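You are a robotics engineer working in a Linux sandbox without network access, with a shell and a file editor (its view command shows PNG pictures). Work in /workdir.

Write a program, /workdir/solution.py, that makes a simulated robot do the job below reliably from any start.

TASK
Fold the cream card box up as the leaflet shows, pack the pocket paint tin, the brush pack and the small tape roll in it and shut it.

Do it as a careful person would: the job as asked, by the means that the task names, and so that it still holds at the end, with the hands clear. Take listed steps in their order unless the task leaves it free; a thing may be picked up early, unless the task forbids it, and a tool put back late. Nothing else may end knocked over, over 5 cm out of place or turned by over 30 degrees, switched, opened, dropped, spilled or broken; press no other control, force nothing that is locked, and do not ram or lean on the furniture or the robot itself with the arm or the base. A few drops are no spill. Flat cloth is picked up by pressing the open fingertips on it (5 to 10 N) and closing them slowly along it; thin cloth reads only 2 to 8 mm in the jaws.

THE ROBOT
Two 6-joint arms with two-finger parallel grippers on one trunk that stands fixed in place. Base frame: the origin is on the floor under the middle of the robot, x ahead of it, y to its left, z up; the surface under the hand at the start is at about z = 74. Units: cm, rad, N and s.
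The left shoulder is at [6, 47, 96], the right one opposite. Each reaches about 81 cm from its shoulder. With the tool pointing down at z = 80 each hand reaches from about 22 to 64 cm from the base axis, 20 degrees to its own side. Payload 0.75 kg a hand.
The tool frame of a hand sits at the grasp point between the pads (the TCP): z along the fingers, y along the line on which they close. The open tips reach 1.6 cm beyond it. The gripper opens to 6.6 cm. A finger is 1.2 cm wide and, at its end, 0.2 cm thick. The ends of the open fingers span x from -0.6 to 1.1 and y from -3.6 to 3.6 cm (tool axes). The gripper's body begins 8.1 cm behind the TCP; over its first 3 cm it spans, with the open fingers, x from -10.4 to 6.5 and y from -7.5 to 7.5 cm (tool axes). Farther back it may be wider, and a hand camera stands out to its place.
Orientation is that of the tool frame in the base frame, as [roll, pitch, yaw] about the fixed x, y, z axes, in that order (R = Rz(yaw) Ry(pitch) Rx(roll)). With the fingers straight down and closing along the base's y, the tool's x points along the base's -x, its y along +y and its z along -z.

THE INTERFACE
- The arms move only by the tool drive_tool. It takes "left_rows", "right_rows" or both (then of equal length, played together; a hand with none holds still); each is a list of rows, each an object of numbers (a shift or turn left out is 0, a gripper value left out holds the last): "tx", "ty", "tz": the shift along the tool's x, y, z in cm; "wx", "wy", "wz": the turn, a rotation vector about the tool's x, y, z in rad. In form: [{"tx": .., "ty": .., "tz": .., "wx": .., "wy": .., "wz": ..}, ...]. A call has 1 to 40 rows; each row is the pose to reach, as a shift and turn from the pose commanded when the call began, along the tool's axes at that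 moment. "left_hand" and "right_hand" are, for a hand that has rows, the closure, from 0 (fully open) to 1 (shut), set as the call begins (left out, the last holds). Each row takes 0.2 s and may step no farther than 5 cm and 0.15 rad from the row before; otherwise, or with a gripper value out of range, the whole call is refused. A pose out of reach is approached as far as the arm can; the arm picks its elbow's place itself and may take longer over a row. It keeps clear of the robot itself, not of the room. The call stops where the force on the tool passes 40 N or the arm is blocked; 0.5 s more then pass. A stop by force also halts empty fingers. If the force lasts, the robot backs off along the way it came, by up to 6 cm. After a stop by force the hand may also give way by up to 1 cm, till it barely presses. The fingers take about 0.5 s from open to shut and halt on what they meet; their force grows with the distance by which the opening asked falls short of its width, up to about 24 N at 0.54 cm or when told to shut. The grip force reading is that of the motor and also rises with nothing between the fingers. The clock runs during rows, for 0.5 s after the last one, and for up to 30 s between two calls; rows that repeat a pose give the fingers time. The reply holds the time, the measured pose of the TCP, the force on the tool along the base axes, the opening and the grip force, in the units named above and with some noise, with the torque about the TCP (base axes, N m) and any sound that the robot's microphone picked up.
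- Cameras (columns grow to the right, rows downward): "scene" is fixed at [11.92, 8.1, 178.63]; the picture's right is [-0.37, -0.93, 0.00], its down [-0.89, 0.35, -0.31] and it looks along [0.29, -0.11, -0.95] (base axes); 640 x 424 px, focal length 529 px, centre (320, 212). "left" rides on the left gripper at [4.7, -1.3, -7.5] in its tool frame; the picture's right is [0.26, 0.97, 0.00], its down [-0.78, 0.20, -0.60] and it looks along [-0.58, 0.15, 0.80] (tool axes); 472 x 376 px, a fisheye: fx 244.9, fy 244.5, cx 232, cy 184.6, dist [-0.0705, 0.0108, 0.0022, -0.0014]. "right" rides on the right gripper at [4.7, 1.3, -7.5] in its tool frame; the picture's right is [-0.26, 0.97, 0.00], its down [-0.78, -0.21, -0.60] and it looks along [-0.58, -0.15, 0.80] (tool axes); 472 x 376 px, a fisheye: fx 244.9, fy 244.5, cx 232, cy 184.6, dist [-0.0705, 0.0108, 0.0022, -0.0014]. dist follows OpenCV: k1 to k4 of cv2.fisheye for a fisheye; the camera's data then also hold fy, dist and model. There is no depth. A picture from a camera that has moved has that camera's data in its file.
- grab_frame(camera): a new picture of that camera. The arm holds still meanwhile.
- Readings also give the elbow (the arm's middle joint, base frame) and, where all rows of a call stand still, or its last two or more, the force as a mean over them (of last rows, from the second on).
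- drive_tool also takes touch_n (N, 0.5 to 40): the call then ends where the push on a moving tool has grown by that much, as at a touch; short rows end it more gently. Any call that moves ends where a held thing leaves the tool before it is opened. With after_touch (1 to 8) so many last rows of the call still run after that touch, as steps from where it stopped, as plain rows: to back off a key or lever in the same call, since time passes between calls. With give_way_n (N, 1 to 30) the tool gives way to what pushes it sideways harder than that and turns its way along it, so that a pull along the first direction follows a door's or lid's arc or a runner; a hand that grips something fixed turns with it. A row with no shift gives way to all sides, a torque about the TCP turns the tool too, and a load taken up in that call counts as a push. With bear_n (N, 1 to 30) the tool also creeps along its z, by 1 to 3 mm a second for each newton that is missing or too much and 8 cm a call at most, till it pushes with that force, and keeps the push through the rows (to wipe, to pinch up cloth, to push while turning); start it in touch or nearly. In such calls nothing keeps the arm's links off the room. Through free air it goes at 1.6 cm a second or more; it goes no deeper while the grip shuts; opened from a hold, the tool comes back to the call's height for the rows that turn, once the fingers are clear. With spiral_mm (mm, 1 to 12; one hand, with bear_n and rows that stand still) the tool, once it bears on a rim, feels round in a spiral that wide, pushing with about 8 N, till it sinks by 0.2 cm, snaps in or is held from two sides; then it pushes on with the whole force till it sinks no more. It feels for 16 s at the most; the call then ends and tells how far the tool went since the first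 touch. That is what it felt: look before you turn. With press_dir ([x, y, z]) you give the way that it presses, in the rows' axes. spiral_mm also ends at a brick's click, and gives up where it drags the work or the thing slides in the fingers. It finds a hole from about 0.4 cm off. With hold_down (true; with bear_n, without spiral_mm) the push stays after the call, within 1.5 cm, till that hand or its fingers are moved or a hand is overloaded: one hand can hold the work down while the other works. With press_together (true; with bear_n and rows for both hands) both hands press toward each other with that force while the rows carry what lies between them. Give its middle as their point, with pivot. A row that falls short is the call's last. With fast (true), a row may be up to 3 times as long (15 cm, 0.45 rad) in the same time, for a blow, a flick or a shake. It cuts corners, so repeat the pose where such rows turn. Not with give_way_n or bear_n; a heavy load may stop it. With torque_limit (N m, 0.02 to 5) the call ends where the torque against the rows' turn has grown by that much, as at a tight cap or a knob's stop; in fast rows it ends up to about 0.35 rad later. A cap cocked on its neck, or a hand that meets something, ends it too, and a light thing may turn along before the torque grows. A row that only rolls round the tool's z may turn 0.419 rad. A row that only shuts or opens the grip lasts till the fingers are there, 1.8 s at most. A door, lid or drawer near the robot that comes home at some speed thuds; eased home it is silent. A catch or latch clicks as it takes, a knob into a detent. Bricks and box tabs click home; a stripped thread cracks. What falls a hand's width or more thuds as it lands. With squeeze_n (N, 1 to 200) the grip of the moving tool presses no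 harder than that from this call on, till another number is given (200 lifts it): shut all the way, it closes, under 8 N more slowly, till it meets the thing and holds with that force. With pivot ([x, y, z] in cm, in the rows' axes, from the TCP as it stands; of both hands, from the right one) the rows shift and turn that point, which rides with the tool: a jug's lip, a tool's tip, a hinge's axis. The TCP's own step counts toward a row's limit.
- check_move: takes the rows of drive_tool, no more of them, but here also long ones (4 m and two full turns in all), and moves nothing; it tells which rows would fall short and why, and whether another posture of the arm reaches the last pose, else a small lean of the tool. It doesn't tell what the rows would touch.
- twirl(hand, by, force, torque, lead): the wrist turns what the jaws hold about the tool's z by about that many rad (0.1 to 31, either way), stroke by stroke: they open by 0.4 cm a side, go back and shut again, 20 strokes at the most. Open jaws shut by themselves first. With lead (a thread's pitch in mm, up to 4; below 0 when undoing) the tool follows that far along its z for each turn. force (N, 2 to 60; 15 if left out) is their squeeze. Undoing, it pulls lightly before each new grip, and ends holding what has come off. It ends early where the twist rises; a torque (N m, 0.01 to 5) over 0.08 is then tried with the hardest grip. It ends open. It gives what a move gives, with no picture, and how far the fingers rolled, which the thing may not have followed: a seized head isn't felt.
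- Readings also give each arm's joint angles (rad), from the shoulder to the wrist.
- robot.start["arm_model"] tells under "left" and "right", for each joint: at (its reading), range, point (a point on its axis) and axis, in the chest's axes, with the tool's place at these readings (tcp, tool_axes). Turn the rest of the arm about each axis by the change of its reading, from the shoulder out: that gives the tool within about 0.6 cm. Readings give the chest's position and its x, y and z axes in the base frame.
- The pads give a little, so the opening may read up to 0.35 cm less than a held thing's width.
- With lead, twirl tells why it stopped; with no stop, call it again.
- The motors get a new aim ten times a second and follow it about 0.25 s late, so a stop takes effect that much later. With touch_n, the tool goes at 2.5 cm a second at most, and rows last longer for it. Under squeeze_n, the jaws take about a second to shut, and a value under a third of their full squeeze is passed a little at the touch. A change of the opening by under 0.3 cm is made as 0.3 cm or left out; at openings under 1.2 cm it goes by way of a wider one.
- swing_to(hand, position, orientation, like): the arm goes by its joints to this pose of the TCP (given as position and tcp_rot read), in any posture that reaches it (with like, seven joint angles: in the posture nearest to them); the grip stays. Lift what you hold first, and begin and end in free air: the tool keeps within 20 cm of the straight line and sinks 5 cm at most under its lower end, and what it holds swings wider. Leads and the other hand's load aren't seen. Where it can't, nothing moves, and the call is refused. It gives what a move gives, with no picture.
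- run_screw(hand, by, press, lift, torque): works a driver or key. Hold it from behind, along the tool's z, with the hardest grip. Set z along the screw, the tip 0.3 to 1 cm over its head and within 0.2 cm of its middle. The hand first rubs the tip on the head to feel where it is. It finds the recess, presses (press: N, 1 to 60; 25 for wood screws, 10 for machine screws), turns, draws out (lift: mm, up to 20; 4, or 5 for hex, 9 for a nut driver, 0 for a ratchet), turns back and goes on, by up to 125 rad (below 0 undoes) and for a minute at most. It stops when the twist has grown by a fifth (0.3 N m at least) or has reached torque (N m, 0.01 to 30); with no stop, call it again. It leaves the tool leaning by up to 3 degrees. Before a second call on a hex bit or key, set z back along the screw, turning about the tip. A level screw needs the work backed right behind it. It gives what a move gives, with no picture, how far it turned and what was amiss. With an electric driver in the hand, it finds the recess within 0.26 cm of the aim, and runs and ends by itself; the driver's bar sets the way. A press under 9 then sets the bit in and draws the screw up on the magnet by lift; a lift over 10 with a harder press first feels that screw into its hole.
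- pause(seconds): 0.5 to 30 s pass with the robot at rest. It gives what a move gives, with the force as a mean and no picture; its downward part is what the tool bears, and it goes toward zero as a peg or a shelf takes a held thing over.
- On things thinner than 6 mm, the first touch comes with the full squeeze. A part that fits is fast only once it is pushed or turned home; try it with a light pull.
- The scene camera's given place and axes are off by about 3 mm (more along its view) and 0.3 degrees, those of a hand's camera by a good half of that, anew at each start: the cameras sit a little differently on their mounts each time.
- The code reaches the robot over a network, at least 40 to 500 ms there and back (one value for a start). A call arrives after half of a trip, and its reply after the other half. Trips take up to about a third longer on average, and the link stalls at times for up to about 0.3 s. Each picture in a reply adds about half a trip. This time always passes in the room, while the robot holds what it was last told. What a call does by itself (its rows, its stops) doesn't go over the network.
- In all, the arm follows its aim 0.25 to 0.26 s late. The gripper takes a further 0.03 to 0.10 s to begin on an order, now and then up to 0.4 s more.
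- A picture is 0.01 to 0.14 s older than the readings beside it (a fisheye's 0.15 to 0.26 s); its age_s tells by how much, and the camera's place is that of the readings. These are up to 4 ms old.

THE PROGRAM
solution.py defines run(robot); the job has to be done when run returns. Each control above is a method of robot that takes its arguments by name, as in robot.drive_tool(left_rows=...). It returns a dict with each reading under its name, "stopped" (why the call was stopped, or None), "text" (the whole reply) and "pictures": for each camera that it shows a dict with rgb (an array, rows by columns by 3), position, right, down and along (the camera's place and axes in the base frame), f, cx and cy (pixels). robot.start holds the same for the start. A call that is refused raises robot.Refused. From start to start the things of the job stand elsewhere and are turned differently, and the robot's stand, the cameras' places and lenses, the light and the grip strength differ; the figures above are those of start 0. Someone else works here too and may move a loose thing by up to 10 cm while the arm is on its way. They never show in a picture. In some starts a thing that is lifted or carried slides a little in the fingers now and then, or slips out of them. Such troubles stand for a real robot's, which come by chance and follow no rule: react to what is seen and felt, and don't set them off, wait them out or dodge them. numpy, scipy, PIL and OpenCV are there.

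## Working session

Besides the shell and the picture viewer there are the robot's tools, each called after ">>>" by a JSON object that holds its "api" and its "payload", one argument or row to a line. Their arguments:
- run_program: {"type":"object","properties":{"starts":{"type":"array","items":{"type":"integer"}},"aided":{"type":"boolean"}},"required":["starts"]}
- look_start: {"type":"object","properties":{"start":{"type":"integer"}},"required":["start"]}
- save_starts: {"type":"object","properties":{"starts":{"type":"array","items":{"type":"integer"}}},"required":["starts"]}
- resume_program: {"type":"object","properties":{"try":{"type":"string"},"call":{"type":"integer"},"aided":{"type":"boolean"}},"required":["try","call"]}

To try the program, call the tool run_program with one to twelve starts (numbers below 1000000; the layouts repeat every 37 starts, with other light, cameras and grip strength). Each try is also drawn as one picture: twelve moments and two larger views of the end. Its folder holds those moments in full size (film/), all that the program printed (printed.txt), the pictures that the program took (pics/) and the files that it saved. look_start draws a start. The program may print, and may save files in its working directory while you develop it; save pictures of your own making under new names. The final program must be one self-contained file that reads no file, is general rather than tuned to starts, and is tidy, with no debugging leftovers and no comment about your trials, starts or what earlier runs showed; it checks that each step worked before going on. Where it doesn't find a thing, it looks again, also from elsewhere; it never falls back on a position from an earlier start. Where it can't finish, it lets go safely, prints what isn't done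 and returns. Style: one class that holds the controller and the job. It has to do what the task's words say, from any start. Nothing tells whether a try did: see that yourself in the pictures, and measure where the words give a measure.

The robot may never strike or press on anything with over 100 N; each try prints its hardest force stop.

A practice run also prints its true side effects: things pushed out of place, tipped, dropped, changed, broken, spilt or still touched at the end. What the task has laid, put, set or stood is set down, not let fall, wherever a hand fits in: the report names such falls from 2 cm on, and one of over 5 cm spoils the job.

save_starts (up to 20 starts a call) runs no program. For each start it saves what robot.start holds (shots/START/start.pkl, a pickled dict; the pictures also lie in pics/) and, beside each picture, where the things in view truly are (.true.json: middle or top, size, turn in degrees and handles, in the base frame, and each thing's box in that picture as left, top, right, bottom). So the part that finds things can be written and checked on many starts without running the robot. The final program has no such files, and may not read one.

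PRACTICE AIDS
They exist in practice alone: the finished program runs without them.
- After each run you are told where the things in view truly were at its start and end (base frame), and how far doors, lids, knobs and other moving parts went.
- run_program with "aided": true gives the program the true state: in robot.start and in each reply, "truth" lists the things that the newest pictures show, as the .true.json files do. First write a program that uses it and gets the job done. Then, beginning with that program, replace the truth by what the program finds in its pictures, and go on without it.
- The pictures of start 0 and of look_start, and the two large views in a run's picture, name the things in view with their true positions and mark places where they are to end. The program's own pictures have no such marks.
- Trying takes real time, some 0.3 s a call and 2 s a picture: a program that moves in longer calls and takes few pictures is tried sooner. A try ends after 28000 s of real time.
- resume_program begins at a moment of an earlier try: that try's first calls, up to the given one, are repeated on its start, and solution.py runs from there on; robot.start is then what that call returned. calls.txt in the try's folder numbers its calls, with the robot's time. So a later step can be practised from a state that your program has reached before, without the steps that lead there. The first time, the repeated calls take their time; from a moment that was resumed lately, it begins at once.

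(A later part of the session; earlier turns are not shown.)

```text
truly, parts that move: cream card box left side turns from 90 (shut) to 0 (open) degrees: 0 at the start, 0 to 158.1 on the way, 90.5 at the end; cream card box inner wall turns from 90 (shut) to 0 (open) degrees: 0 at the start, 0 to 138 on the way, 104.4 at the end; cream card box left back ear turns from 90 (shut) to 0 (open) degrees: 0 at the start, -69.6 to 160.3 on the way, 89.5 at the end; cream card box wall top turns from 90 (shut) to 0 (open) degrees: -0 at the start, -2.2 to 89 on the way, 64.5 at the end; cream card box left front ear turns from 90 (shut) to 0 (open) degrees: -0 at the start, -69.6 to 146.8 on the way, 89.6 at the end; cream card box front wall turns from 90 (shut) to 0 (open) degrees: -0 at the start, -0 to 90.9 on the way, 89.1 at the end; cream card box back wall turns from 90 (shut) to 0 (open) degrees: -0 at the start, -1.2 to 90.5 on the way, 87.6 at the end; cream card box right front ear turns from 90 (shut) to 0 (open) degrees: -0 at the start, -69.6 to 148 on the way, 89.6 at the end
The box is folded, packed and shut.
N=90.0 in=104.0 nb=90.0 rim=64.0 nf=90.0 fr=89.0 bk=88.0 ff=90.0 nw=97.0 lid=95.0 F=90.0 fb=89.0 fw=98.0 flap=97.0 B=37.7,-8.4,0.0/-1/0

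start 8: the program ran to its end; ended at 2409 s after 1138 calls; force stops 1, the hardest at 40 N; side effects: none; picture: runs/061_start8/film.png
truly, at the start (base frame, cm): cream card box middle [38.8, 5.5, 74.1], turned 32.0 degrees; pocket paint tin middle [48.7, -16.7, 74.8], turned -132.0 degrees; cream card box inside top [38.7, 5.6, 74.3], turned 32.0 degrees; brush pack middle [26.3, -19.5, 74.8], turned 92.0 degrees; small tape roll middle [34.4, -20.6, 74.9], turned -35.0 degrees; cream card box left back ear middle [23.8, 8.5, 74.1], turned to 0.0 degrees (shut 90.0, open 0.0); cream card box left side middle [29.4, -0.4, 74.1], turned to 0.0 degrees (shut 90.0, open 0.0); cream card box back wall middle [33.2, 14.5, 74.1], turned to -0.0 degrees (shut 90.0, open 0.0); cream card box left lid wing middle [19.1, 17.9, 74.1], turned to 0.0 degrees (shut 90.0, open 0.0); cream card box left front ear middle [35.1, -9.5, 74.1], turned to -0.0 degrees (shut 90.0, open 0.0); cream card box lid middle [27.8, 23.0, 74.1], turned to -0.0 degrees (shut 90.0, open 0.0); cream card box front wall middle [44.4, -3.5, 74.1], turned to -0.0 degrees (shut 90.0, open 0.0); cream card box right back ear middle [42.6, 20.3, 74.1], turned to 0.0 degrees (shut 90.0, open 0.0); cream card box right side middle [48.2, 11.4, 74.1], turned to 0.0 degrees (shut 90.0, open 0.0); cream card box wall top middle [45.9, -5.9, 74.1], turned to -0.0 degrees (shut 90.0, open 0.0); cream card box inner wall middle [47.4, -8.2, 74.1], turned to -0.0 degrees (shut 90.0, open 0.0)
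truly, at the end (base frame, cm): cream card box middle [38.1, -7.5, 74.1], turned 0.0 degrees; pocket paint tin middle [34.9, -9.1, 75.1], turned 89.0 degrees; cream card box inside top [38.1, -7.3, 74.3], turned 0.0 degrees; brush pack middle [38.1, -2.3, 75.1], turned 180.0 degrees; small tape roll middle [41.3, -9.3, 75.2], turned -36.0 degrees; cream card box wall top middle [38.0, -15.3, 79.0], turned to 92.8 degrees (shut 90.0, open 0.0); cream card box left front ear middle [32.3, -15.3, 76.5], turned to 89.6 degrees (shut 90.0, open 0.0); cream card box front wall middle [38.0, -15.6, 76.6], turned to 89.4 degrees (shut 90.0, open 0.0); cream card box inner wall middle [38.0, -14.9, 76.6], turned to 86.3 degrees (shut 90.0, open 0.0); cream card box lid flap middle [38.0, -14.5, 76.4], turned to 84.9 degrees (shut 90.0, open 0.0); cream card box left side middle [29.5, -7.4, 76.6], turned to 91.5 degrees (shut 90.0, open 0.0); cream card box left lid wing middle [30.1, -6.9, 76.8], turned to 97.7 degrees (shut 90.0, open 0.0); cream card box lid middle [38.1, -6.8, 78.7], turned to 94.8 degrees (shut 90.0, open 0.0); cream card box left back ear middle [32.3, 0.4, 76.5], turned to 89.5 degrees (shut 90.0, open 0.0); cream card box back wall middle [38.1, 0.8, 76.6], turned to 87.6 degrees (shut 90.0, open 0.0); grey paint pot middle [30.5, 53.8, 75.2], turned 90.0 degrees
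truly, parts that move: cream card box left back ear turns from 90 (shut) to 0 (open) degrees: 0 at the start, -71.9 to 166.8 on the way, 89.5 at the end; cream card box left side turns from 90 (shut) to 0 (open) degrees: 0 at the start, 0 to 158.9 on the way, 91.5 at the end; cream card box back wall turns from 90 (shut) to 0 (open) degrees: -0 at the start, -1.2 to 90.7 on the way, 87.6 at the end; cream card box left lid wing turns from 90 (shut) to 0 (open) degrees: 0 at the start, 0 to 165.5 on the way, 97.7 at the end; cream card box left front ear turns from 90 (shut) to 0 (open) degrees: -0 at the start, -72 to 150 on the way, 89.6 at the end; cream card box lid turns from 90 (shut) to 0 (open) degrees: -0 at the start, -0.6 to 95 on the way, 94.8 at the end; cream card box front wall turns from 90 (shut) to 0 (open) degrees: -0 at the start, -0.1 to 90.7 on the way, 89.4 at the end; cream card box right back ear turns from 90 (shut) to 0 (open) degrees: 0 at the start, -73.5 to 160.9 on the way, 89.5 at the end
The box is folded, packed and shut.
nb=90.0 N=92.0 bk=88.0 nw=98.0 nf=90.0 lid=95.0 fr=89.0 fb=90.0 F=92.0 rim=93.0 in=86.0 flap=85.0 fw=99.0 ff=90.0 B=38.1,-7.5,0.0/0/0
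```

```bash
cd /workdir/dev
for s in 1 12 6; do echo "== $s"; sed 's/\.0\b//g' ../runs/061_start$s/log.txt | awk '/^#[0-9]/{n=substr($1,2)+0} /BACK OFF|WRONG|FAILED|#####|heard|relocate/{print n, substr($0,1,150)}' | tr -s ' '; done
```

```text
== 1
 ##### begin
1 ##### get_bearings
81 ##### fold_walls
271 ##### fold_ears
391 ##### fold_front
558 BACK OFF stopped in row 1 (left hand): the force on the tool passed its limit at 43 N (the readings are from after the stop); the commanded pose i
627 BACK OFF stopped in row 1 (right hand): the force on the tool passed its limit at 53 N (the readings are from after the stop); the commanded pose 
680 #680 r -0.4,-7.9,1.1 e-0.1,0.2,-0.2 F8,7,28 g0.8 | in=100 rim=81 bk=-0 B=39,3.8,0.1/8/0 heard: click, click
692 ##### pack_all
786 ##### fold_lid
908 vis look [-0. -0.6 -0. ] fw=36-14 WRONG
931 BACK OFF the box is not where it was
1008 ##### shut_lid
1058 BACK OFF stopped in row 4 (right hand): the force on the tool passed its limit at 45 N (the readings are from after the stop); the commanded pose 
1072 vis survey [-0.2 -0.2 -0.1] bk=86-40 lid=79-31 flap=89-27 nb=89+8 fb=89+6 WRONG
1076 vis look [-0.2 -0.2 -0.1] bk=86-40 lid=79-31 flap=89-27 nb=89+8 fb=89+6 WRONG
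1103 BACK OFF stopped in row 5 (right hand): the force on the tool passed its limit at 44 N (the readings are from after the stop); the commanded pose 
1137 vis survey [-6.4 64.4 0.3] bk=86-40 lid=79-39 flap=89-27 nb=89+8 fb=89+6 WRONG
1142 vis look [-6.4 64.4 0.3] bk=86-40 lid=79-39 flap=89-27 nb=89+8 fb=89+6 WRONG
1144 BACK OFF the double wall is not in the fingers
1184 vis LOST WRONG
1184 FAILED the box is not to be seen
1184 BACK OFF the box is not to be seen
== 12
 ##### begin
1 ##### get_bearings
82 ##### fold_walls
269 ##### fold_ears
391 ##### fold_front
445 vis survey [-0. -0.8 -0.5] fr=50-11 in=37+20 WRONG
449 vis look [ 0.1 -0.5 -0.6] fr=50-11 in=37+20 WRONG
466 vis survey [-0.1 -0.7 -0.7] fr=50-12 in=37+19 N=92+4 WRONG
469 vis look [-0.3 -0.5 -1.2] fr=50-12 in=37+18 WRONG
485 vis survey [-0.1 -0.8 -0.8] fr=46-10 in=37+16 F=92-1 WRONG
489 vis look [-0.4 -0.6 -1.2] fr=46-10 in=37+16 WRONG
497 vis look [-0.2 -0.6 -1.1] fr=46-10 in=37+17 WRONG
581 BACK OFF stopped in row 2 (left hand): the force on the tool passed its limit at 43 N (the readings are from after the stop); the commanded pose i
634 #634 wait | rim=80 in=100 B=38.1,-0.2,0.1/7/0 heard: click, click
645 ##### pack_all
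739 ##### fold_lid
980 ##### shut_lid
1030 BACK OFF stopped in row 5 (right hand): the force on the tool passed its limit at 43 N (the readings are from after the stop); the commanded pose 
1062 vis survey [-0.4 -0.3 -0.3] bk=87-41 lid=89-53 flap=90-28 nb=90+6 ff=90-6 WRONG
1066 vis look [-0.4 -0.3 -0.3] bk=87-41 lid=89-53 flap=90-28 nb=90+6 ff=90-6 WRONG
1106 BACK OFF stopped in row 16 (right hand): the force on the tool passed its limit at 49 N (the readings are from after the stop); the commanded pose
1120 BACK OFF stopped in row 16 (right hand): the force on the tool passed its limit at 48 N (the readings are from after the stop); the commanded pose
1134 BACK OFF stopped in row 16 (right hand): the force on the tool passed its limit at 46 N (the readings are from after the stop); the commanded pose
1146 FAILED shutting the lid
1146 BACK OFF shutting the lid
== 6
 ##### begin
1 ##### get_bearings
82 ##### fold_walls
299 ##### fold_ears
375 relocate 74 (np.float64(5.71406436410976), (np.float64(34), np.float64(12)))
408 BACK OFF the box has been brought into reach
474 ##### fold_front
608 #608 wait | in=100 rim=80 B=36.8,7.9,0.1/3/0 heard: click, click
609 BACK OFF stopped in row 2 (right hand): the force on the tool passed its limit at 46 N (the readings are from after the stop); the commanded pose 
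623 ##### pack_all
718 ##### fold_lid
906 vis survey [ 0.4 -0.8 -0.4] in=92+35 nb=87+9 WRONG
910 vis survey [ 0.6 -0.5 0.8] in=92+35 nb=87+9 nw=97-0 fw=99-0 WRONG
910 ##### shut_lid
914 vis look [ 0.4 -0.1 0.6] in=92+35 nb=87+9 WRONG
```

```bash
cd /workdir; ls; ls dev; cat solution.py; wc dev/p*; cat dev/mk
```

```text
dev
pics
runs
shots
solution.py
start0
__pycache__
a.png
cam.py
ctl.py
dv.py
e1.py
e2.py
e3.py
e4.py
e5.py
e6.py
ed.py
fake.py
g.sh
ident.py
ident2.py
ident3.py
job.py
job_v1.py
job_v2.py
kin.py
lg
lib.py
lined.pkl
lq
ls_
m0.png
m1.png
m2.png
mk
mont.py
o1.txt
o2.txt
p1.py
p2.py
p3.py
p3_old.py
p4.py
p5.py
p6.py
show.py
t1.py
t10.py
t11.py
t12.py
t13.py
t14.py
t15.py
t16.py
t17.py
t18.py
t19.py
t2.py
t20.py
t21.py
t22.py
t23.py
t24.py
t25.py
t26.py
t27.py
t28.py
t29.py
t3.py
t30.py
t31.py
t32.py
t33.py
t34.py
t35.py
t36.py
t37.py
t38.py
t39.py
t4.py
t40.py
t41.py
t5.py
t6.py
t7.py
t8.py
t9.py
tab.py
vs.py
vz.py
z.py
import sys; sys.path.insert(0,'/workdir/dev')
from dv import *
def run(robot):
    c=Dev(robot); c.digits=0; c.rescue=False
    c.go_on(ALL)
    96    890   5849 dev/p1.py
   310   2602  18620 dev/p2.py
   376   3632  26643 dev/p3.py
   313   2812  21016 dev/p3_old.py
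   235   2065  15261 dev/p4.py
   388   3664  25343 dev/p5.py
   176   1057   9360 dev/p6.py
  1894  16722 122092 total
#!/bin/bash
cd /workdir/dev; cat p1.py p2.py p3.py p4.py p5.py p6.py > job.py; python3 -c "import job"
```

```bash
cd /workdir/dev; cat p5*
```

```text
    # ---- folding
    def hinge(self, name, along):
        """A point on a flat-lying panel's hinge, and the panel's outward direction, in the base frame."""
        _, (u, v), out, _ = PANELS[name]
        return self.at(*(vec(u, along, .15) if out[0] else vec(along, v, .15))), self.B @ out

    @staticmethod
    def pad(p, R, out, gap, finger=1):
        """The pose that puts the end of the outer (1) or inner (-1) finger at p."""
        return p - R[:, 1] * np.sign(R[:, 1] @ out) * finger * gap / 2, R

    def pad_now(self, h, out, finger=1):
        p, R = self.tip(h)
        return p + R[:, 1] * np.sign(R[:, 1] @ out) * finger * self.gap(h) / 2

    @staticmethod
    def arc(pivot, out, radius, deg, off=0.):
        return pivot + (radius * cosd(deg) + off * sind(deg)) * out + (radius * sind(deg) - off * cosd(deg)) * W

    def bear(self, h, name, along, width, R, gap, force):
        """Set a fingertip on the table and press it against a flat panel's edge; gives the point that the tip then has to swing about."""
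        pivot, out = self.hinge(name, along)
        edge = pivot + out * width; edge[2] = self.table
        self.go(h, *self.pad(edge + out * .8 + W * 1.5, R, out, gap), step=1.5, ease=2, grip=gap)
        self.go(h, *self.pad(edge + out * .7 + W * (.5 * abs(R[2, 0]) + .1), R, out, gap), step=.4, push=-5 * W)
        edge[2] = self.pad_now(h, out)[2]
        self.go(h, *self.pad(edge + out * .1, R, out, gap), step=.3, push=-4 * W - 5 * out)
        self.shift(h, 0, push=-force * out - 3 * W, rows=5)
        self.goal[h] = self.tip(h)[0], R
        return self.pad_now(h, out) - out * width, out

    def pry(self, h, name, along, width, R, force):
        """Drag a flat panel's edge up along its arc with the fingertip."""
        pivot, out = self.bear(h, name, along, width, R, 6.6, force)
        for marks, push in (((4, 10, 16, 21), force), ((27, 33), force - 3), ((40, 48), force - 7)):
            self.move(h, [self.pad(self.arc(pivot, out, width, a), R, out, 6.6) for a in marks], step=.3, push=-push * out)
            self.wait(2.5)
            if (self.goal[h][0] - self.tip(h)[0]) @ out > 1.8: break
        self.goal[h], self.push[h] = (self.tip(h)[0], R), np.zeros(3)
        self.move(h, [self.pad(pivot + out * a + W * z, R, out, 6.6) for a, z in ((width, 3), (width + 1, 3))], step=.8)

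    def pry_options(self, name, width, alongs, sweep, hands=HANDS, aside=4.):
        """The ways to pry a panel up at one place on its edge and then, nearer the hand's own side, lead the pad through sweep."""
        work = {h: [] for h in hands}
        for h, along, sideways, flip in itertools.product(hands, alongs, (0, 10, 20, 30, 38, -10, -20, -30), (1, -1)):
            pivot, out = self.hinge(name, along)
            side = np.cross(W, out); side *= np.sign(side @ self.toward(h, pivot))
            R = lean(out, 7) @ lean(side, sideways) @ upright(out * flip)
            then = np.clip(along + aside * np.sign(side @ (self.hinge(name, along + 1)[0] - pivot)), min(alongs), max(alongs))
            poses = [(*self.pad(pivot + out * a + W * z, R, out, 6.6), 6.6) for a, z in ((width + .8, 0), (width * .6, width * .7), (-.5, 3))]
            poses += [(*self.pad(self.hinge(name, then)[0] + out * a + W * z, R, out, 3.3), 3.3) for a, z in [(width + .8, .4)] + sweep]
            work[h].append((abs(sideways - 10) * .7 + abs(along - np.mean(alongs)) * .5, poses, (along, then, R, sideways)))
        return work

    def scoop(self, h, name, along, width, R):
        """Get behind a panel that has been pried up, and carry its edge along on the pad."""
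        (pivot, out), (M, t) = self.hinge(name, along), self.placed(name)
        edge = self.at(*(M @ self.B.T @ (pivot + out * width - self.O) + t)) - pivot
        reach, low = min(edge @ out + 1.5, width + 1), max(edge[2] - 2.2, .2)
        self.move(h, [self.pad(pivot + out * reach + W * z, R, out, 3.3) for z in (6.5, low + .8)], step=1.5, grip=3.3)
        self.shift(h, -.8 * W, step=.4, push=-2 * W)
        marks = [(a, z) for a, z in ((20, 1.2), (35, 1.4), (50, 1.5), (65, 1.5)) if width * cosd(a) < reach or a == 65]
        self.move(h, [self.pad(self.arc(pivot, out, width, a) - out * .2 - W * z, R, out, 3.3) for a, z in marks], step=.6, push=-2 * out)

    def start_fold(self, name, width, alongs, sweep, holds, **options):
        """Hold the card, and get the other hand's finger behind a panel; gives both hands, the hinge and the finger's attitude."""
        h, (along, then, R, *info), other, hold = self.team(self.pry_options(name, width, alongs, sweep, **options), 6.6, lambda tag: holds(tag[0]))
        self.note(name, along, then, info)
        self.park(h); self.hold(other, *hold)
        self.shift(other, 0, push=-20 * W + 6 * self.hinge(name, along)[1])
        for tries, force in enumerate((14, 14, 17, 17, 0)):
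            pivot, out = self.hinge(name, along)
            self.travel(h, *self.pad(pivot + out * (width + 2) + 7 * W, R, out, 6.6), grip=6.6, height=7, squeeze_n=200)
            self.look(h, *[name][:tries])
            if self.angle[name] + sum(self.angle[n] for n in ('rim', 'front') if name == 'inner') > 10: break
            if not force: raise InterruptedError(f'the {name} panel stays flat')
            self.pry(h, name, along, width, R, force); self.bend(**{name: 15})
        self.scoop(h, name, then, width, R)
        return h, other, *self.hinge(name, then), R

    def fold(self, name, width, to, alongs, holds, force=3):
        """Raise a flat panel and bend it far enough over for it to stay standing."""
        r = width - 1.1
        h, other, pivot, out, R = self.start_fold(name, width, alongs, [(0, r), (r * cosd(to), r * sind(to))], holds)
        corner, aim, bent = .55 * abs(R[2, 0]) * W, min(to, 144), 0
        def reach(r, a, off=0): return self.pad(self.arc(pivot, out, r, a, off) + corner * np.clip((a - 85) / 40, 0, 1), R, out, 3.3)
        self.move(h, [reach(r, a, .2) for a in np.linspace(85, aim, 5)], step=.8, push=-3 * W * (to > 120))
        for _ in range(10):
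            self.wait(2)
            d = self.pad_now(h, out) - corner - pivot; before, bent = bent, np.degrees(np.arctan2(d[2], d @ out)) % 360 + 4
            self.note('bent', round(bent))
            if bent > to - 2: break
            aim = min(max(aim + 7 * (bent < before + 3), min(bent + 12, to + 4)), bent + 30)
            self.move(h, [reach(r, aim, .2)], step=.4, rows=2, push=-force * W * (to > 120))
        self.wait(2)
        self.move(h, [reach(r + .2, a, .4) for a in np.linspace(to - 20, to * .6 - 28, 4)], step=1.5)
        self.bend(**{name: max(rest_angle(to), self.angle[name])}, **{n: -33 for n in HINGES if n.endswith(' ear') and PANELS[n][0] == name})
        self.park(h); self.let_go(other)

    def wall_point(self, u, front, rim, roll, r, off=0.):
        """A point on the inner wall's outer face, when it is rolled over by roll, of which the rim's crease takes its part."""
        M, t = self.placed('inner', dict(self.angle, front=front, rim=rim, inner=roll - rim))
        return self.at(*(M @ vec(u, -13.76 - r, -.1 - off) + t))

    def raise_front(self):
        """Break the inner wall's crease while the table still backs the rim, then stand the front wall up."""
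        sweep = [(0, 1.5), (-4, 5.5), (-8.5, 6)]
        h, other, _, out, R = self.start_fold('inner', 4.64, (-2, 0, 2), sweep, self.base_spots, hands=('right',), aside=0)
        u = (self.B.T @ (self.goal[h][0] - self.O))[0]
        self.move(h, [self.pad(self.wall_point(u, 2, 11, roll, r), R, out, 3.3) for roll, r in ((76, 3.1), (92, 2.9), (105, 2.7))], step=.6, push=-2 * W - 2 * out)
        self.wait(2)
        pivot, _ = self.bear(h, 'front', u, 5.75, R, 5, 14)
        for marks, push in (((4, 10, 16, 21), 14), ((27, 33, 40), 9), ((50, 62, 72), 3)):
            self.move(h, [self.pad(self.arc(pivot, out, 5.6, a) - W * np.interp(a, (30, 72), (0, 1.2)), R, out, 5) for a in marks], step=.3, push=-push * out)
            self.wait(1.5)
        self.go(h, *self.pad(self.at(u, -8.6, 4.2), R, out, 5), step=.4, push=-2.5 * out)
        self.wait(4)
        self.move(h, [self.pad(self.at(u, v, w), R, out, 5) for v, w in ((-10, 4.5), (-13, 5.5))], step=1.)
        self.bend(front=51, rim=4, inner=44)
        self.shift(h, 5 * W)
        self.park(h); self.let_go(other)

    @staticmethod
    def base_spots(_): return [(c, 0, v) for c, v in ((0, 3.5), (1, 1.5), (2, 5.5), (2, -.5))]

    def comb(self, h, u, R):
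        """Roll the inner wall down with one open finger; the other, once it is below the rim, keeps the front wall upright."""
        out, angle = -self.B[:, 1], self.angle
        first = angle['rim'] + angle['inner']
        def stroke(front, roll, tilt, off=0.):
            roll = max(roll, first); r = np.interp(roll, (100, 140), (2.7, 3.4))
            p = self.wall_point(u, front, max(angle['rim'], np.interp(roll, (45, 110, 168), (10, 30, 50))), roll, r, off)
            clear = np.interp(p[2] - self.table - 4 * sind(tilt), (3.6, 4.4), (.15, .9))
            gap = 5.2 if front < 90 else np.clip((self.at(u, -8.3 - clear) - p) @ out / cosd(tilt), 1.5, 5.2)
            return self.pad(p, lean(out, tilt) @ R, out, gap, -1), gap, (out * (12 * -sind(front + roll) + 4 * cosd(front + roll)) + W * (12 * cosd(front + roll) + 4 * sind(front + roll))) / r
        def behind(front, gap, off=.15): return self.pad(self.arc(self.at(u, -8.15, .15), out, 3.9, front, off), lean(out, 28) @ R, out, gap)
        if first < 85:
            self.move(h, [self.pad(self.at(u, -16, 11.5), lean(out, 14) @ R, out, 5.2, -1)], step=2.)
            self.move(h, [stroke(angle['front'], 0, 14, off)[0] for off in (2.5, 1)], grip=5.2, step=1.5)
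            self.move(h, [stroke(*mark, 14)[0] for mark in ((angle['front'], 0), (angle['front'] + 15, first + 15), (80, first + 20), (87, first + 25))], step=.8)
        else:
            p, S = behind(angle['front'], 6.6, .8)
            self.move(h, [(p - 5 * S[:, 2], S), (p, S)], step=1.5, ease=2)
            self.move(h, [behind(a, 6.6) for a in np.linspace(angle['front'], 90, 4)], step=.6, push=-3 * out)
            for gap in (5.4, 4.3, 3.4): self.move(h, [behind(90, gap)], grip=gap, rows=4, push=-3 * out)
        for roll, tilt in ((97, 14), (110, 14), (122, 12), (134, 9), (145, 6), (156, 3), (168, 0)):
            pose, gap, push = stroke(90, roll, tilt)
            if roll > (first + 25 if first < 85 else max(first, 115)): self.move(h, [pose], grip=gap, rows=5, step=.5, push=push)

    def roll_in(self, h='right', other='left'):
        """Comb the inner wall down and pinch the double wall, while the other hand holds the base."""
        along, out = self.B[:, 0], -self.B[:, 1]
        def pinch(u, R): return self.at(u, -7.75, 1.3), R
        combs = [(c * .5 + abs(u), [(self.at(u, -15, 7), lean(out, 14) @ R, 5.2), (self.at(u, -6.5, 5), lean(out, 14) @ R, 5.2), (*pinch(u, R), 1.5)], (u, R))
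                 for u in (0, -1.5, 1.5, -3, 3) for c, R in self.squared(out, (0, 8, 16, 24))]
        presses = [(a * .1 + b * .5 + abs(abs(w) - 6), [(p, S), (p - 5 * S[:, 2], S)], (w, S))
                   for w in (-7, -5.5, 5.5, 7) for a in (10, 20, 30, 40) for b in (0, 10, 20, 30) for flip in (1, -1)
                   for p, S in [(self.at(w, -7.55, 5.3), lean(along * np.sign(w), a) @ lean(-out, b) @ upright(along * flip))]]
        work = [(cost + c * .6, poses, (*tag, *press)) for cost, poses, tag in self.ranked(h, combs, 5.2, keep=24)
                for c, _, press in self.ranked(other, presses, 0, enough=2, avoid=self.balls(h, *pinch(*tag), 1.5), panels=['near', 'far'])]
        _, (u, R, w, S), _, hold = self.team({h: work}, 5.2, self.base_spots)
        self.note('ridge', u, w, np.round(self.B.T @ S[:, 2], 2), np.round(self.B.T @ R[:, 2], 2))
        self.park(h); self.hold(other, *hold)
        self.travel(h, self.at(u, -10, 13.5), R, grip=6.6, squeeze_n=200)
        self.look(h)
        self.comb(h, u, R)
        self.go(h, *pinch(u, R), step=.4)
        self.grip(h, 0, rows=8, squeeze_n=200)
        self.note('pinch', self.gap(h))
        if not .5 < self.gap(h) < 2.2: raise InterruptedError('the double wall is not in the fingers')
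        self.let_go(other)
        self.lock_tabs(h, other, w, S)
        self.bend(**(dict(front=88, rim=88, inner=92) if 'click' in self.heard else dict(rim=30, inner=80)))
        self.grip(h, 6.6, rows=6, squeeze_n=200)
        self.shift(h, 7 * W)

    def lock_tabs(self, h, other, u, S):
        """One hand presses the ridge till the tabs click; the other keeps the double wall shut, and draws the inner wall down as it lets go."""
        out, low, self.heard = -self.B[:, 1], self.goal[h][0], ''
        def press(force):
            """The force is that of the reading, which must stay under the arm's limit."""
            for _ in range(4):
                missing = force - np.linalg.norm(self.last[other + '_force']) if self.push[other].any() else 8
                if abs(missing) < 2 or slipped() or 'click' in self.heard: break
                self.go(other, aim, push=(self.push[other][2] - min(missing, 10) * .7) * W, rows=4); self.wait(1)
            return 'click' in self.heard or slipped()
        def slipped(): return self.tip(other)[0][2] < ridge[2] - .9
        def loosen(): self.go(h, low + 1.1 * W, grip=max(self.gap(h) + .45, 1.3), rows=6, squeeze_n=200)
        self.bend(front=90, rim=50, inner=125)
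        self.travel(other, self.at(u, -7.8, 5.2) - 7 * S[:, 2], S, grip=4); self.wait(.5)
        self.take_in(self.view(other), (), (.35, .35, .02))
        ridge = self.at(u, -7.8, 5.2)
        for _ in range(6):
            if not self.push[other].any():
                self.go(other, ridge + 3 * W, grip=0, rows=3); self.go(other, ridge + 1.3 * W, step=.6)
                aim = ridge + out * ((ridge - self.tip(other)[0]) @ out) * .7
            for force in (26, 14):
                if self.gap(h) < .95: break
                loosen()
                if press(force): break
                self.grip(h, 0, rows=8, squeeze_n=200)
            if not press(33): self.shift(h, 0, push=-22 * W, rows=4); self.wait(6)
            if 'click' in self.heard: break
            self.go(h, low + .15 * out, grip=1.4, push=5 * out - 6 * W, rows=10); self.wait(1)
            if slipped():
                ridge = ridge - out * .3 * np.sign((self.tip(other)[0] - ridge) @ out)
                self.shift(other, -3 * S[:, 2], step=1.)
        loosen()
        if not slipped(): self.go(other, aim - .1 * W, push=-16 * W, rows=5); self.wait(2)
        self.go(other, ridge + 3 * W - 2 * out, step=.6)

    def press_rim(self, h, force):
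        """Lay the back of the shut fingers on the front wall's rim."""
        out = self.B[:, 1]
        def rest(): return self.at(0, -6.9, 4.75)
        S = self.best(h, [(c, [(rest(), lean(out, -40) @ R)], lean(out, -40) @ R) for c, R in self.squared(out)], 0)
        self.hover(h, rest(), S)
        self.go(h, rest() + 2 * W); self.go(h, rest() + .5 * W, step=.6); self.go(h, rest(), step=.3, push=-force * W); self.wait(2)

    def wait(self, seconds): self.call('pause', seconds=seconds)

    def fold_side(self, name, to):
        s = PANELS[name][2][0]
        self.fold(name, 4.95, to, (-5.5, -3, 0, 3, 5.5), lambda v: [(c, -s * u, v) for c, u in ((0, 3), (1, 5), (0, 1), (1, -1))], 8)

    def right_side(self, name):
        """Push a side upright again; the crease's friction keeps it there."""
        s = PANELS[name][2][0]
        def touch(a, v, R):
            M, t = self.placed(name, dict(self.angle, **{name: a}))
            return self.at(*(M @ vec(s * 13.6, v, -.7) + t)) + 1.4 * R[:, 2], R
        first = min(self.angle[name], 78) - 18
        work = {h: [(c, [touch(a, v, R) for a in (first, 95)], (v, R)) for v in (-4, 0, 4) for c, R in self.attitudes(h, self.at(s * 9, v), (0, 12, 24, 32))] for h in HANDS}
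        h, (v, R), other, hold = self.team(work, 0, self.any_spots)
        self.park(h); self.hold(other, *hold, force=15)
        self.travel(h, *touch(first, v, R), grip=0)
        self.move(h, [touch(95, v, R)], step=.4, push=-2 * s * self.B[:, 0])
        self.wait(2)
        self.move(h, [touch(70, v, R)], step=.5)
        self.bend(**{name: 91})
        self.park(h); self.let_go(other)

    def any_spots(self, _):
        return [(0, u, v) for u in (-4, 0, 4) for v in (-4, 0, 4)] + [(14, 0, 10.5), (25, 0, 16)] + [(14, 0, -10.5), (25, 0, -16)] * bool(self.angle['front'] < 5)

    def straddle_ear(self, name, a, tilt, flip, clear=0.):
        """The pose in which one open finger touches the ear's outer face, turned by a, and the other the side's inner face."""
        side, (_, v), out, _ = PANELS[name]
        angles = dict(self.angle, **{side: 83, name: a})
        (M, t), (N, n) = self.placed(name, angles), self.placed(side, angles)
        inward, along = self.B @ N[:, 2] * vec(1, 1, 0), -self.B @ out
        p, roll = self.at(*(M @ vec(PANELS[side][2][0] * 11, v + out[1] * 3.8, -.8) + t)), 0
        p[2] = self.table + np.interp(a, (60, 120), (3, 1.3))
        def under_edge(X, R, t):
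            local = ((X - self.O) @ self.B - t) @ R
            return local[np.abs(local[:, 0]) < max(13.6, np.abs(local[:, 0]).min() + .1)]
        for _ in range(7):
            y = along * cosd(roll) + inward * sind(roll)
            R = lean(np.cross(W, y) * -np.sign(np.cross(W, along)[0]), tilt) @ upright(unit(y) * flip)
            pusher, prop = (under_edge(p + y * d + (RIDGES * [1, k * flip, 1]) @ R.T, *plane) for d, k, plane in ((0, -1, (M, t)), (6.6, 1, (N, n))))
            middle = under_edge(p[None], M, t)[0]
            move = self.B @ M @ vec(0, v + out[1] * 3.8 - middle[1], -clear - pusher[:, 2].max()) * vec(1, 1, 0)
            p = p + move
            roll = np.clip(roll + 9.5 * (.3 + clear + np.interp(a, (80, 130), (0, 1)) - prop[:, 2].min() - move @ inward), -70, 70)
        return p + y * 3.3, R

    def fold_ear(self, name, to):
        """The side would tip and wedge the ear against the card below it, so one finger props it while the other leads the ear round."""
        first = self.angle[name]
        def sweep(tag, angles): return [self.straddle_ear(name, a, *tag) for a in angles]
        options = [(tilt * .6, poses, (tilt, flip)) for tilt in (0, 10, 18, 25, 32) for flip in (1, -1)
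                   for poses in [[self.straddle_ear(name, first, tilt, flip, .9)] + sweep((tilt, flip), np.linspace(first, to, 5))]]
        h, tag, other, hold = self.team(dict.fromkeys(HANDS, options), 6.6, self.any_spots)
        self.note(name, tag)
        self.park(h); self.hold(other, *hold, force=15)
        p, R = self.straddle_ear(name, first, *tag, .9)
        self.travel(h, p - 7 * R[:, 2], R, grip=6.6, squeeze_n=200)
        self.look(h)
        self.go(h, *self.straddle_ear(name, first, *tag, .9), step=1., ease=1)
        self.move(h, sweep(tag, np.linspace(first, to, 16)), step=.8)
        self.wait(4)
        self.move(h, sweep(tag, np.linspace(to - 20, to * .62 - 30, 5)), step=1.5)
        self.bend(**{name: rest_angle(to)})
        self.park(h); self.let_go(other)

    def fold_wing(self, name, to):
        s = PANELS[name][2][0]
        self.fold(name, 4.13, to, (20, 22.3, 24.5), lambda v: [(abs(w - v) * 4 + c, -s * u, w) for w in (16, 18, 20, 22.3, 24.5) for c, u in ((0, 3), (0, 5), (1, 0))])

    def fold_flap(self, name, to):
        self.fold('flap', 4.18, to, (-4, 0, 4), lambda u: [(c + abs(w - u) * 2, w, v) for c, v in ((0, 23), (2, 21), (5, 19)) for w in (-4, -2, 0, 2, 4)])

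    def lid_point(self, back, lid, r, inside=0.):
        M, t = self.placed('lid', dict(self.angle, back=back, lid=lid))
        return self.at(*(M @ vec(0, 13.06 + r, inside) + t))

    def best(self, h, options, gap, **room):
        cost, _, tag = self.ranked(h, options, gap, **room)[0]
        self.note('best', h, round(cost))
        return tag

    def squared(self, out, sideways=(0, 10, 20, 30)):
        """(cost, R) of the ways the jaws may close along out."""
        side = np.cross(W, out)
        return [(abs(deg), lean(side, deg) @ upright(out * flip)) for flip in (1, -1) for deg in sorted({*sideways, *(-d for d in sideways)})]

    def flap_point(self, back, lid, flap, r, inside=0.):
        M, t = self.placed('flap', dict(self.angle, back=back, lid=lid, flap=flap))
        return self.at(*(M @ vec(0, 28.4 + r, inside) + t))

    def lift_lid(self, h, to=52):
        out, flap = self.B[:, 1], self.angle['flap']
        def held(back, R):
            lid, bend = min(back / 4, 9), flap + 6 - back * .35
            return self.flap_point(back, lid, bend, 2.2, .15), lean(out, 90 - back - lid - bend) @ R
        R = self.best(h, [(c, [held(0, R), held(to, R)], R) for c, R in self.squared(out, (0,))], 3)
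        p, S = held(0, R)
        self.travel(h, p - 4 * S[:, 2], S, grip=3)
        self.go(h, p, step=1.5, ease=2)
        self.grip(h, 0, rows=8, squeeze_n=9)
        self.move(h, [held(a, R) for a in np.linspace(0, to, 7)[1:]], step=1.2, push=2 * W)
        self.wait(4)
        self.move(h, [held(a, R) for a in (38, 24)], step=1.5)
        self.bend(back=rest_angle(to))
        self.grip(h, 4, squeeze_n=200)
        self.shift(h, -6 * self.goal[h][1][:, 2])

    def raise_lid(self, h, other):
        """Stand the back wall up and tip the lid forward; one finger ends on the lid, the other behind the wall."""
        out = self.B[:, 1]
        def behind(back, lid, r):
            slope = max(back + lid, 78)
            p = self.lid_point(back, lid, 15.3) - (out * cosd(slope) + W * sind(slope)) * (15.3 - r) + out * .2
            return p + W * max(0, self.table + .6 - p[2])
        self.park(h); self.press_rim(other, 14)
        if self.angle['back'] < 12: self.lift_lid(h)
        R = self.best(h, [(c, [(p, lean(out, 42) @ R) for p in (self.at(0, 30, 1.5), behind(88, 12, 12), self.at(0, 6, 6.5))], lean(out, 42) @ R) for c, R in self.squared(out, (0,))], 0)
        def lead(gap, *marks, **options):
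            for m in marks: self.move(h, [self.pad(behind(*m), R, out, gap, -1)], grip=gap, **options)
        back, lid = self.angle['back'], self.angle['lid']
        if back < 35:
            self.travel(h, self.at(0, 33, 3), R, grip=0); self.go(h, self.at(0, 31, .8))
            lead(0, (10, 0, 12), (24, 0, 11), (36, 7, 11), (50, 10, 11), (64, 12, 11.5), (78, 12, 12.3), (88, 12, 8), step=1.2)
            lead(1.5, (88, 12, 8), rows=2); lead(4, (88, 12, 8), rows=2); lead(6.6, (88, 12, 8), (90, 20, 6.5), (90, 35, 6), step=1.2)
        else:
            self.travel(h, *self.pad(behind(back, lid, 7) + 3 * out, R, out, 6.6, -1), grip=6.6)
            lead(6.6, (back, lid, 7), (70, lid, 6.5), (86, lid, 6), step=.8)
        lid = np.clip(lid + 8, 55, 66)
        lead(6.6, (90, lid, 5.1 / sind(lid)), step=.4, push=-2 * out - 2 * W)
        self.shift(h, 0, push=-1.5 * W, rows=2)
        self.bend(back=89, lid=lid)
        if self.tip(h)[0][2] > self.goal[h][0][2] + .7: raise InterruptedError('the lid does not come down')
        self.let_go(other); self.shift(other, -5 * out + W)

    def tuck(self, h, other):
        """Take the corner between lid and flap in the jaws, bend the flap under, lower it into the box and press the lid home."""
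        out = self.B[:, 1]
        def straddle(lid, flap, r, R):
            a, b = self.lid_point(89, lid, 12.6), self.flap_point(89, lid, flap, r)
            d = a - b
            return (a + b) / 2, lean(out, -np.degrees(np.arctan2(d[2], d @ out))) @ R, np.linalg.norm(d)
        R = self.best(h, [(c, [straddle(a, f, 3.3, R) for a, f in ((55, 50), (78, 108))], R) for c, R in self.squared(out, (0,))], 4)
        flap, lid = np.clip(self.angle['flap'], 60, 70), self.angle['lid']
        p, S, gap = straddle(lid - 6, flap - 16, 3.6, R)
        self.travel(h, p - 4 * S[:, 2], S, grip=6.6, height=16, squeeze_n=200)
        lid = max(lid + 3, 60)
        for mark in ((lid - 8, flap - 14, 3.6), (lid, flap - 14, 3.6), (lid + 2, flap, 3.6), (max(lid + 3, 67), 80, 3.5), (max(lid + 4, 69), 96, 3.3), (max(lid + 5, 71), 110, 3.2),
                     (75, 110, 3.1), (79.5, 108, 2.8)):
            p, S, gap = straddle(*mark, R)
            self.go(h, p, S, grip=gap, rows=5, step=.5, push=3 * out if mark[1] > 75 else None)
        top = self.lid_point(89, 80, 12.6)
        for deg, gap in ((30, gap), (15, 4.5), (10, 6.6)): self.move(h, [self.pad(top, lean(out, -deg) @ R, out, gap)], grip=gap, rows=4, step=.4)
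        self.bend(back=89, lid=80, flap=92)
        for a in (84, 88, 93): self.move(h, [self.pad(self.lid_point(89, a, 12.6), R, out, 6.6)], rows=4, step=.4, push=-(a - 82) * W)
        self.wait(2)
        self.bend(back=88, lid=93, flap=88)
        self.shut = self.pad_now(h, out)[2] < self.table + 5.8
        self.shift(other, 3 * W + 5 * out)
        self.shift(h, 1.5 * W, step=.3); self.shift(h, 8 * W); self.wait(5)

    def press_lid(self, h='right'):
        p = self.at(0, -4.5, 5.1)
        R = self.best(h, [(c, [(p, R)], R) for c, R in self.attitudes(h, p)], 0)
        self.travel(h, p + 6 * W, R, grip=0, height=12)
        self.go(h, p, step=.4, push=-14 * W); self.wait(2)
        self.bend(back=88, lid=93)
        self.shut = self.tip(h)[0][2] < self.table + 5.8
        self.let_go(h); self.wait(5)
```

```bash
cd /workdir/dev; cat p6*
```

```text
    # ---- the job
    def look(self, h, *names):
        """Check the box's place, and the named panels, from where the hand stands."""
        self.wait(.5)
        before = self.O
        if self.take_in(self.view(h), names, (.35, .35, .02)) is False and not self.mishaps or np.linalg.norm(self.O - before) > 2:
            raise InterruptedError('the box is not where it was')

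    def overview(self):
        for h in sorted(HANDS, key=lambda h: self.goal[h][0][2], reverse=True): self.park(h)
        self.wait(.5)
        return self.view('scene')

    def vantage(self, target, hands=HANDS):
        """A picture from over a point."""
        target = vec(*target[:2], self.table + 2)
        def options(h):
            return [(c + 8 * abs(R[:, 0] @ self.B[:, 1]), [(target + R @ (TIP - self.mount[h][0] - vec(-7.5, 0, 32)), R)], h) for c, R in self.attitudes(h, target, (0, 12, 24))]
        _, poses, h = min((self.ranked(h, options(h), 6.6)[0] for h in hands), key=lambda o: o[0])
        self.park(HANDS[h == 'left'])
        if h in self.astray: self.gauge(h)
        self.travel(h, *poses[0], grip=6.6, squeeze_n=200); self.wait(.5)
        self.watcher = h
        return self.view(h)

    def survey(self, *names):
        """Find where the box lies and how far the named panels are bent, from one place after another till a picture shows it all."""
        found = False
        for aside in (0, 4, -5, 8, -1):
            target = np.mean([self.panel_block(n)[0] for n in names or ['base']], 0) * .75 + self.at(0, 4) * .25 + self.B[:, 1] * aside
            view = self.vantage(target, [HANDS[aside < 0]] if aside else HANDS)
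            if self.take_in(view, names, (.9, .9, .05)) or self.take_in(view, names, (.9, .9, .05), True):
                found = True
                if all(view['agreed'][[name in lineage(n) for n in PANELS]].sum() > 3 for name in names): return
            elif not found: self.take_in(self.overview(), (), (.9, .9, .05), True)
        if not found: raise RuntimeError('the box is not to be seen')

    def back_off(self, why):
        """Set down what is held, open the jaws and draw both hands back, the one that holds the card down last."""
        self.note('BACK OFF', why)
        load, self.load = self.load, None
        self.mishaps += 1
        with suppress(InterruptedError):
            if load and self.gap('right') > 1: self.go('right', vec(*self.goal['right'][0][:2], self.table + 1), step=.5, touch_n=12)
        for h in sorted(HANDS, key=self.gap, reverse=True):
            if self.goal[h][0][2] > self.table + 16: continue
            with suppress(InterruptedError): self.shift(h, .3 * W, grip=6.6 * (self.gap(h) > .15), rows=6, squeeze_n=200)
            with suppress(InterruptedError): self.shift(h, -3 * self.goal[h][1][:, 2] + 4 * W, step=1.)

    def step(self, what, act, check=None):
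        self.note('==', what)
        try:
            act(); self.mishaps = 0
        except InterruptedError as why: self.back_off(why)
        for _ in range(3):
            try: return (check or self.survey)()
            except InterruptedError as why: self.back_off(why)
        raise RuntimeError(what)

    def attempt(self, what, done, act, tries=4, check=None):
        """Act and look until a step is done."""
        for _ in range(tries):
            if done(): return
            self.place_box(*self.place, 2.2)
            self.step(what, act, check)
        if not done(): raise RuntimeError(what)

    def crease(self, name, fold, over, least):
        """Bend a panel over by more each time, until it stays at the least angle."""
        def act():
            nonlocal over
            if self.angle[name] > .6 * least: over = min(over + (least + 4 - self.angle[name]), 176)
            fold(name, over)
        self.attempt(f'folding the {name} panel', lambda: self.angle[name] > least, act, check=lambda: self.survey(*[PANELS[name][0]] * name.endswith(' ear'), name))

    def find_blank(self):
        middle = np.mean([self.robot.start[h + '_position'][1] for h in HANDS]) + 15
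        for y in (middle, middle - 14, middle + 14):
            self.x[PLACE] = 42, y, 0
            self.park(HANDS[bool(y < middle)])
            views = [self.overview(), *map(self.view, HANDS)]
            if any(self.search(view, np.arange(-180, 180, 3)) for view in views): return
        raise RuntimeError('the box is not to be seen')

    def begin(self):
        """Find the blank, and learn from looking at it how the arms and their cameras truly stand."""
        self.find_blank()
        for h in HANDS:
            if not any(self.calibrate(h) or self.find_blank() for _ in range(3)): raise RuntimeError(f'the {h} camera does not show the box')
        self.doubt(slice(SLACK.start), 0)

    def get_bearings(self):
        self.near, self.far, self.right = self.O[0] - 12, self.O[0] + 14, self.O[1] - 29
        views = [self.look_down(x, self.O[1] - dy, 18) for x, dy in ((40, 30), (24, 24))] + [self.overview(), *map(self.view, HANDS)]
        for _ in range(2): self.measure_table(views)
        for view in views[::-1]:
            poses = {n: self.spot(view, n) for n in SIZES}
            self.items.update({n: p for n, p in poses.items() if p is not None})
        for name in SIZES:
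            if name not in self.items: self.find(name)
        self.out, self.home, self.low = max(self.near + 16.8, 40.3), max(self.near + 7.5, 36), max(self.near + 10, 38)

    def fold_walls(self):
        y = self.make_room((self.low, self.out, self.home))
        self.survey()
        for side, x in (('far', self.low), ('near', self.out)):
            self.place_box(x, y)
            self.crease(side, self.fold_side, 157, 88)

    def fold_ears(self):
        y = self.O[1]
        self.place_box(self.home, y)
        for name in HINGES:
            if name.endswith(' ear'): self.crease(name, self.fold_ear, *((148, 66) if 'front' in name else (167, 88.5)))
        self.place_box(self.low, y)

    def fold_front(self):
        def rolled(): return self.angle['front'] > 82 and self.angle['rim'] + self.angle['inner'] > 168
        def roll(): return self.raise_front() if self.angle['front'] < 35 else self.roll_in()
        def check(): self.survey('front')
        self.attempt('raising the front wall', lambda: self.angle['front'] > 35, self.raise_front, 5, check)
        for side in () if rolled() else ('near', 'far'):
            self.bend(**{side: min(self.angle[side], 79)})
            self.attempt(f'righting the {side} side', lambda: self.angle[side] > 85, lambda: self.right_side(side), 3, lambda: self.survey(side))
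        self.attempt('rolling the front wall in', rolled, roll, 5, check)
        self.attempt('pressing the tabs home', lambda: 'click' in self.heard, lambda: self.press_rim('right', 20), 3)
        self.firm = True

    def pack_all(self):
        for name in SIZES: self.find(name)
        clear = [y + 11.8 for name, pose in self.items.items() for x, y in footprint(name, pose) if abs(x - self.low) < 13]
        self.place_box(self.low, min(max(self.right + 10.5, -7, *clear), self.O[1]))
        for name in SIZES: self.pack(name)

    def fold_lid(self):
        y = max(self.right + 5.5, -17)
        wings = {'near wing': max(self.near + 15.6, 39.5), 'far wing': self.home}
        for _ in range(3):
            for name, x in wings.items():
                if self.angle[name] <= 89: self.place_box(x, y)
                self.crease(name, self.fold_wing, 162, 89)
            self.crease('flap', self.fold_flap, 114, 52)
            self.place_box(self.low, max(self.right + 9.5, -7))
            self.survey(*wings)
            if all(self.angle[name] > 89 for name in wings): return

    def shut_lid(self):
        def bent(): return self.angle['back'] + self.angle['lid']
        def act():
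            if bent() > 160: return self.press_lid()
            try:
                self.raise_lid('left', 'right'); self.tuck('right', 'left')
            except InterruptedError:
                if self.angle['back'] > 48: self.bend(back=46, lid=rest_angle(self.angle['lid']), flap=62)
                raise
        self.attempt('shutting the lid', lambda: self.shut and bent() > 160, act, 5, lambda: self.survey('back'))

    def work(self, *stages):
        """Do the stages in turn; one that is cut short is taken up again from what has been reached."""
        stages = stages or (self.begin, self.get_bearings, self.fold_walls, self.fold_ears, self.fold_front, self.pack_all, self.fold_lid, self.shut_lid)
        for i, stage in enumerate(stages):
            self.note('#####', stage.__name__)
            for left in (3, 2, 1, 0):
                try:
                    stage()
                    break
                except (InterruptedError, RuntimeError, self.robot.Refused) as why:
                    self.back_off(why)
                    if left < 3 * isinstance(why, RuntimeError) or not left: return self.finish(why, stages[i:])
        self.finish()

    def finish(self, why=None, undone=()):
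        for h in sorted(HANDS, key=lambda h: self.goal[h][0][2], reverse=True):
            with suppress(InterruptedError, self.robot.Refused): self.park(h)
        print(f'Given up ({why}). Not done: ' + ', '.join(s.__name__.replace('_', ' ') for s in undone) if undone else 'The box is folded, packed and shut.')
```

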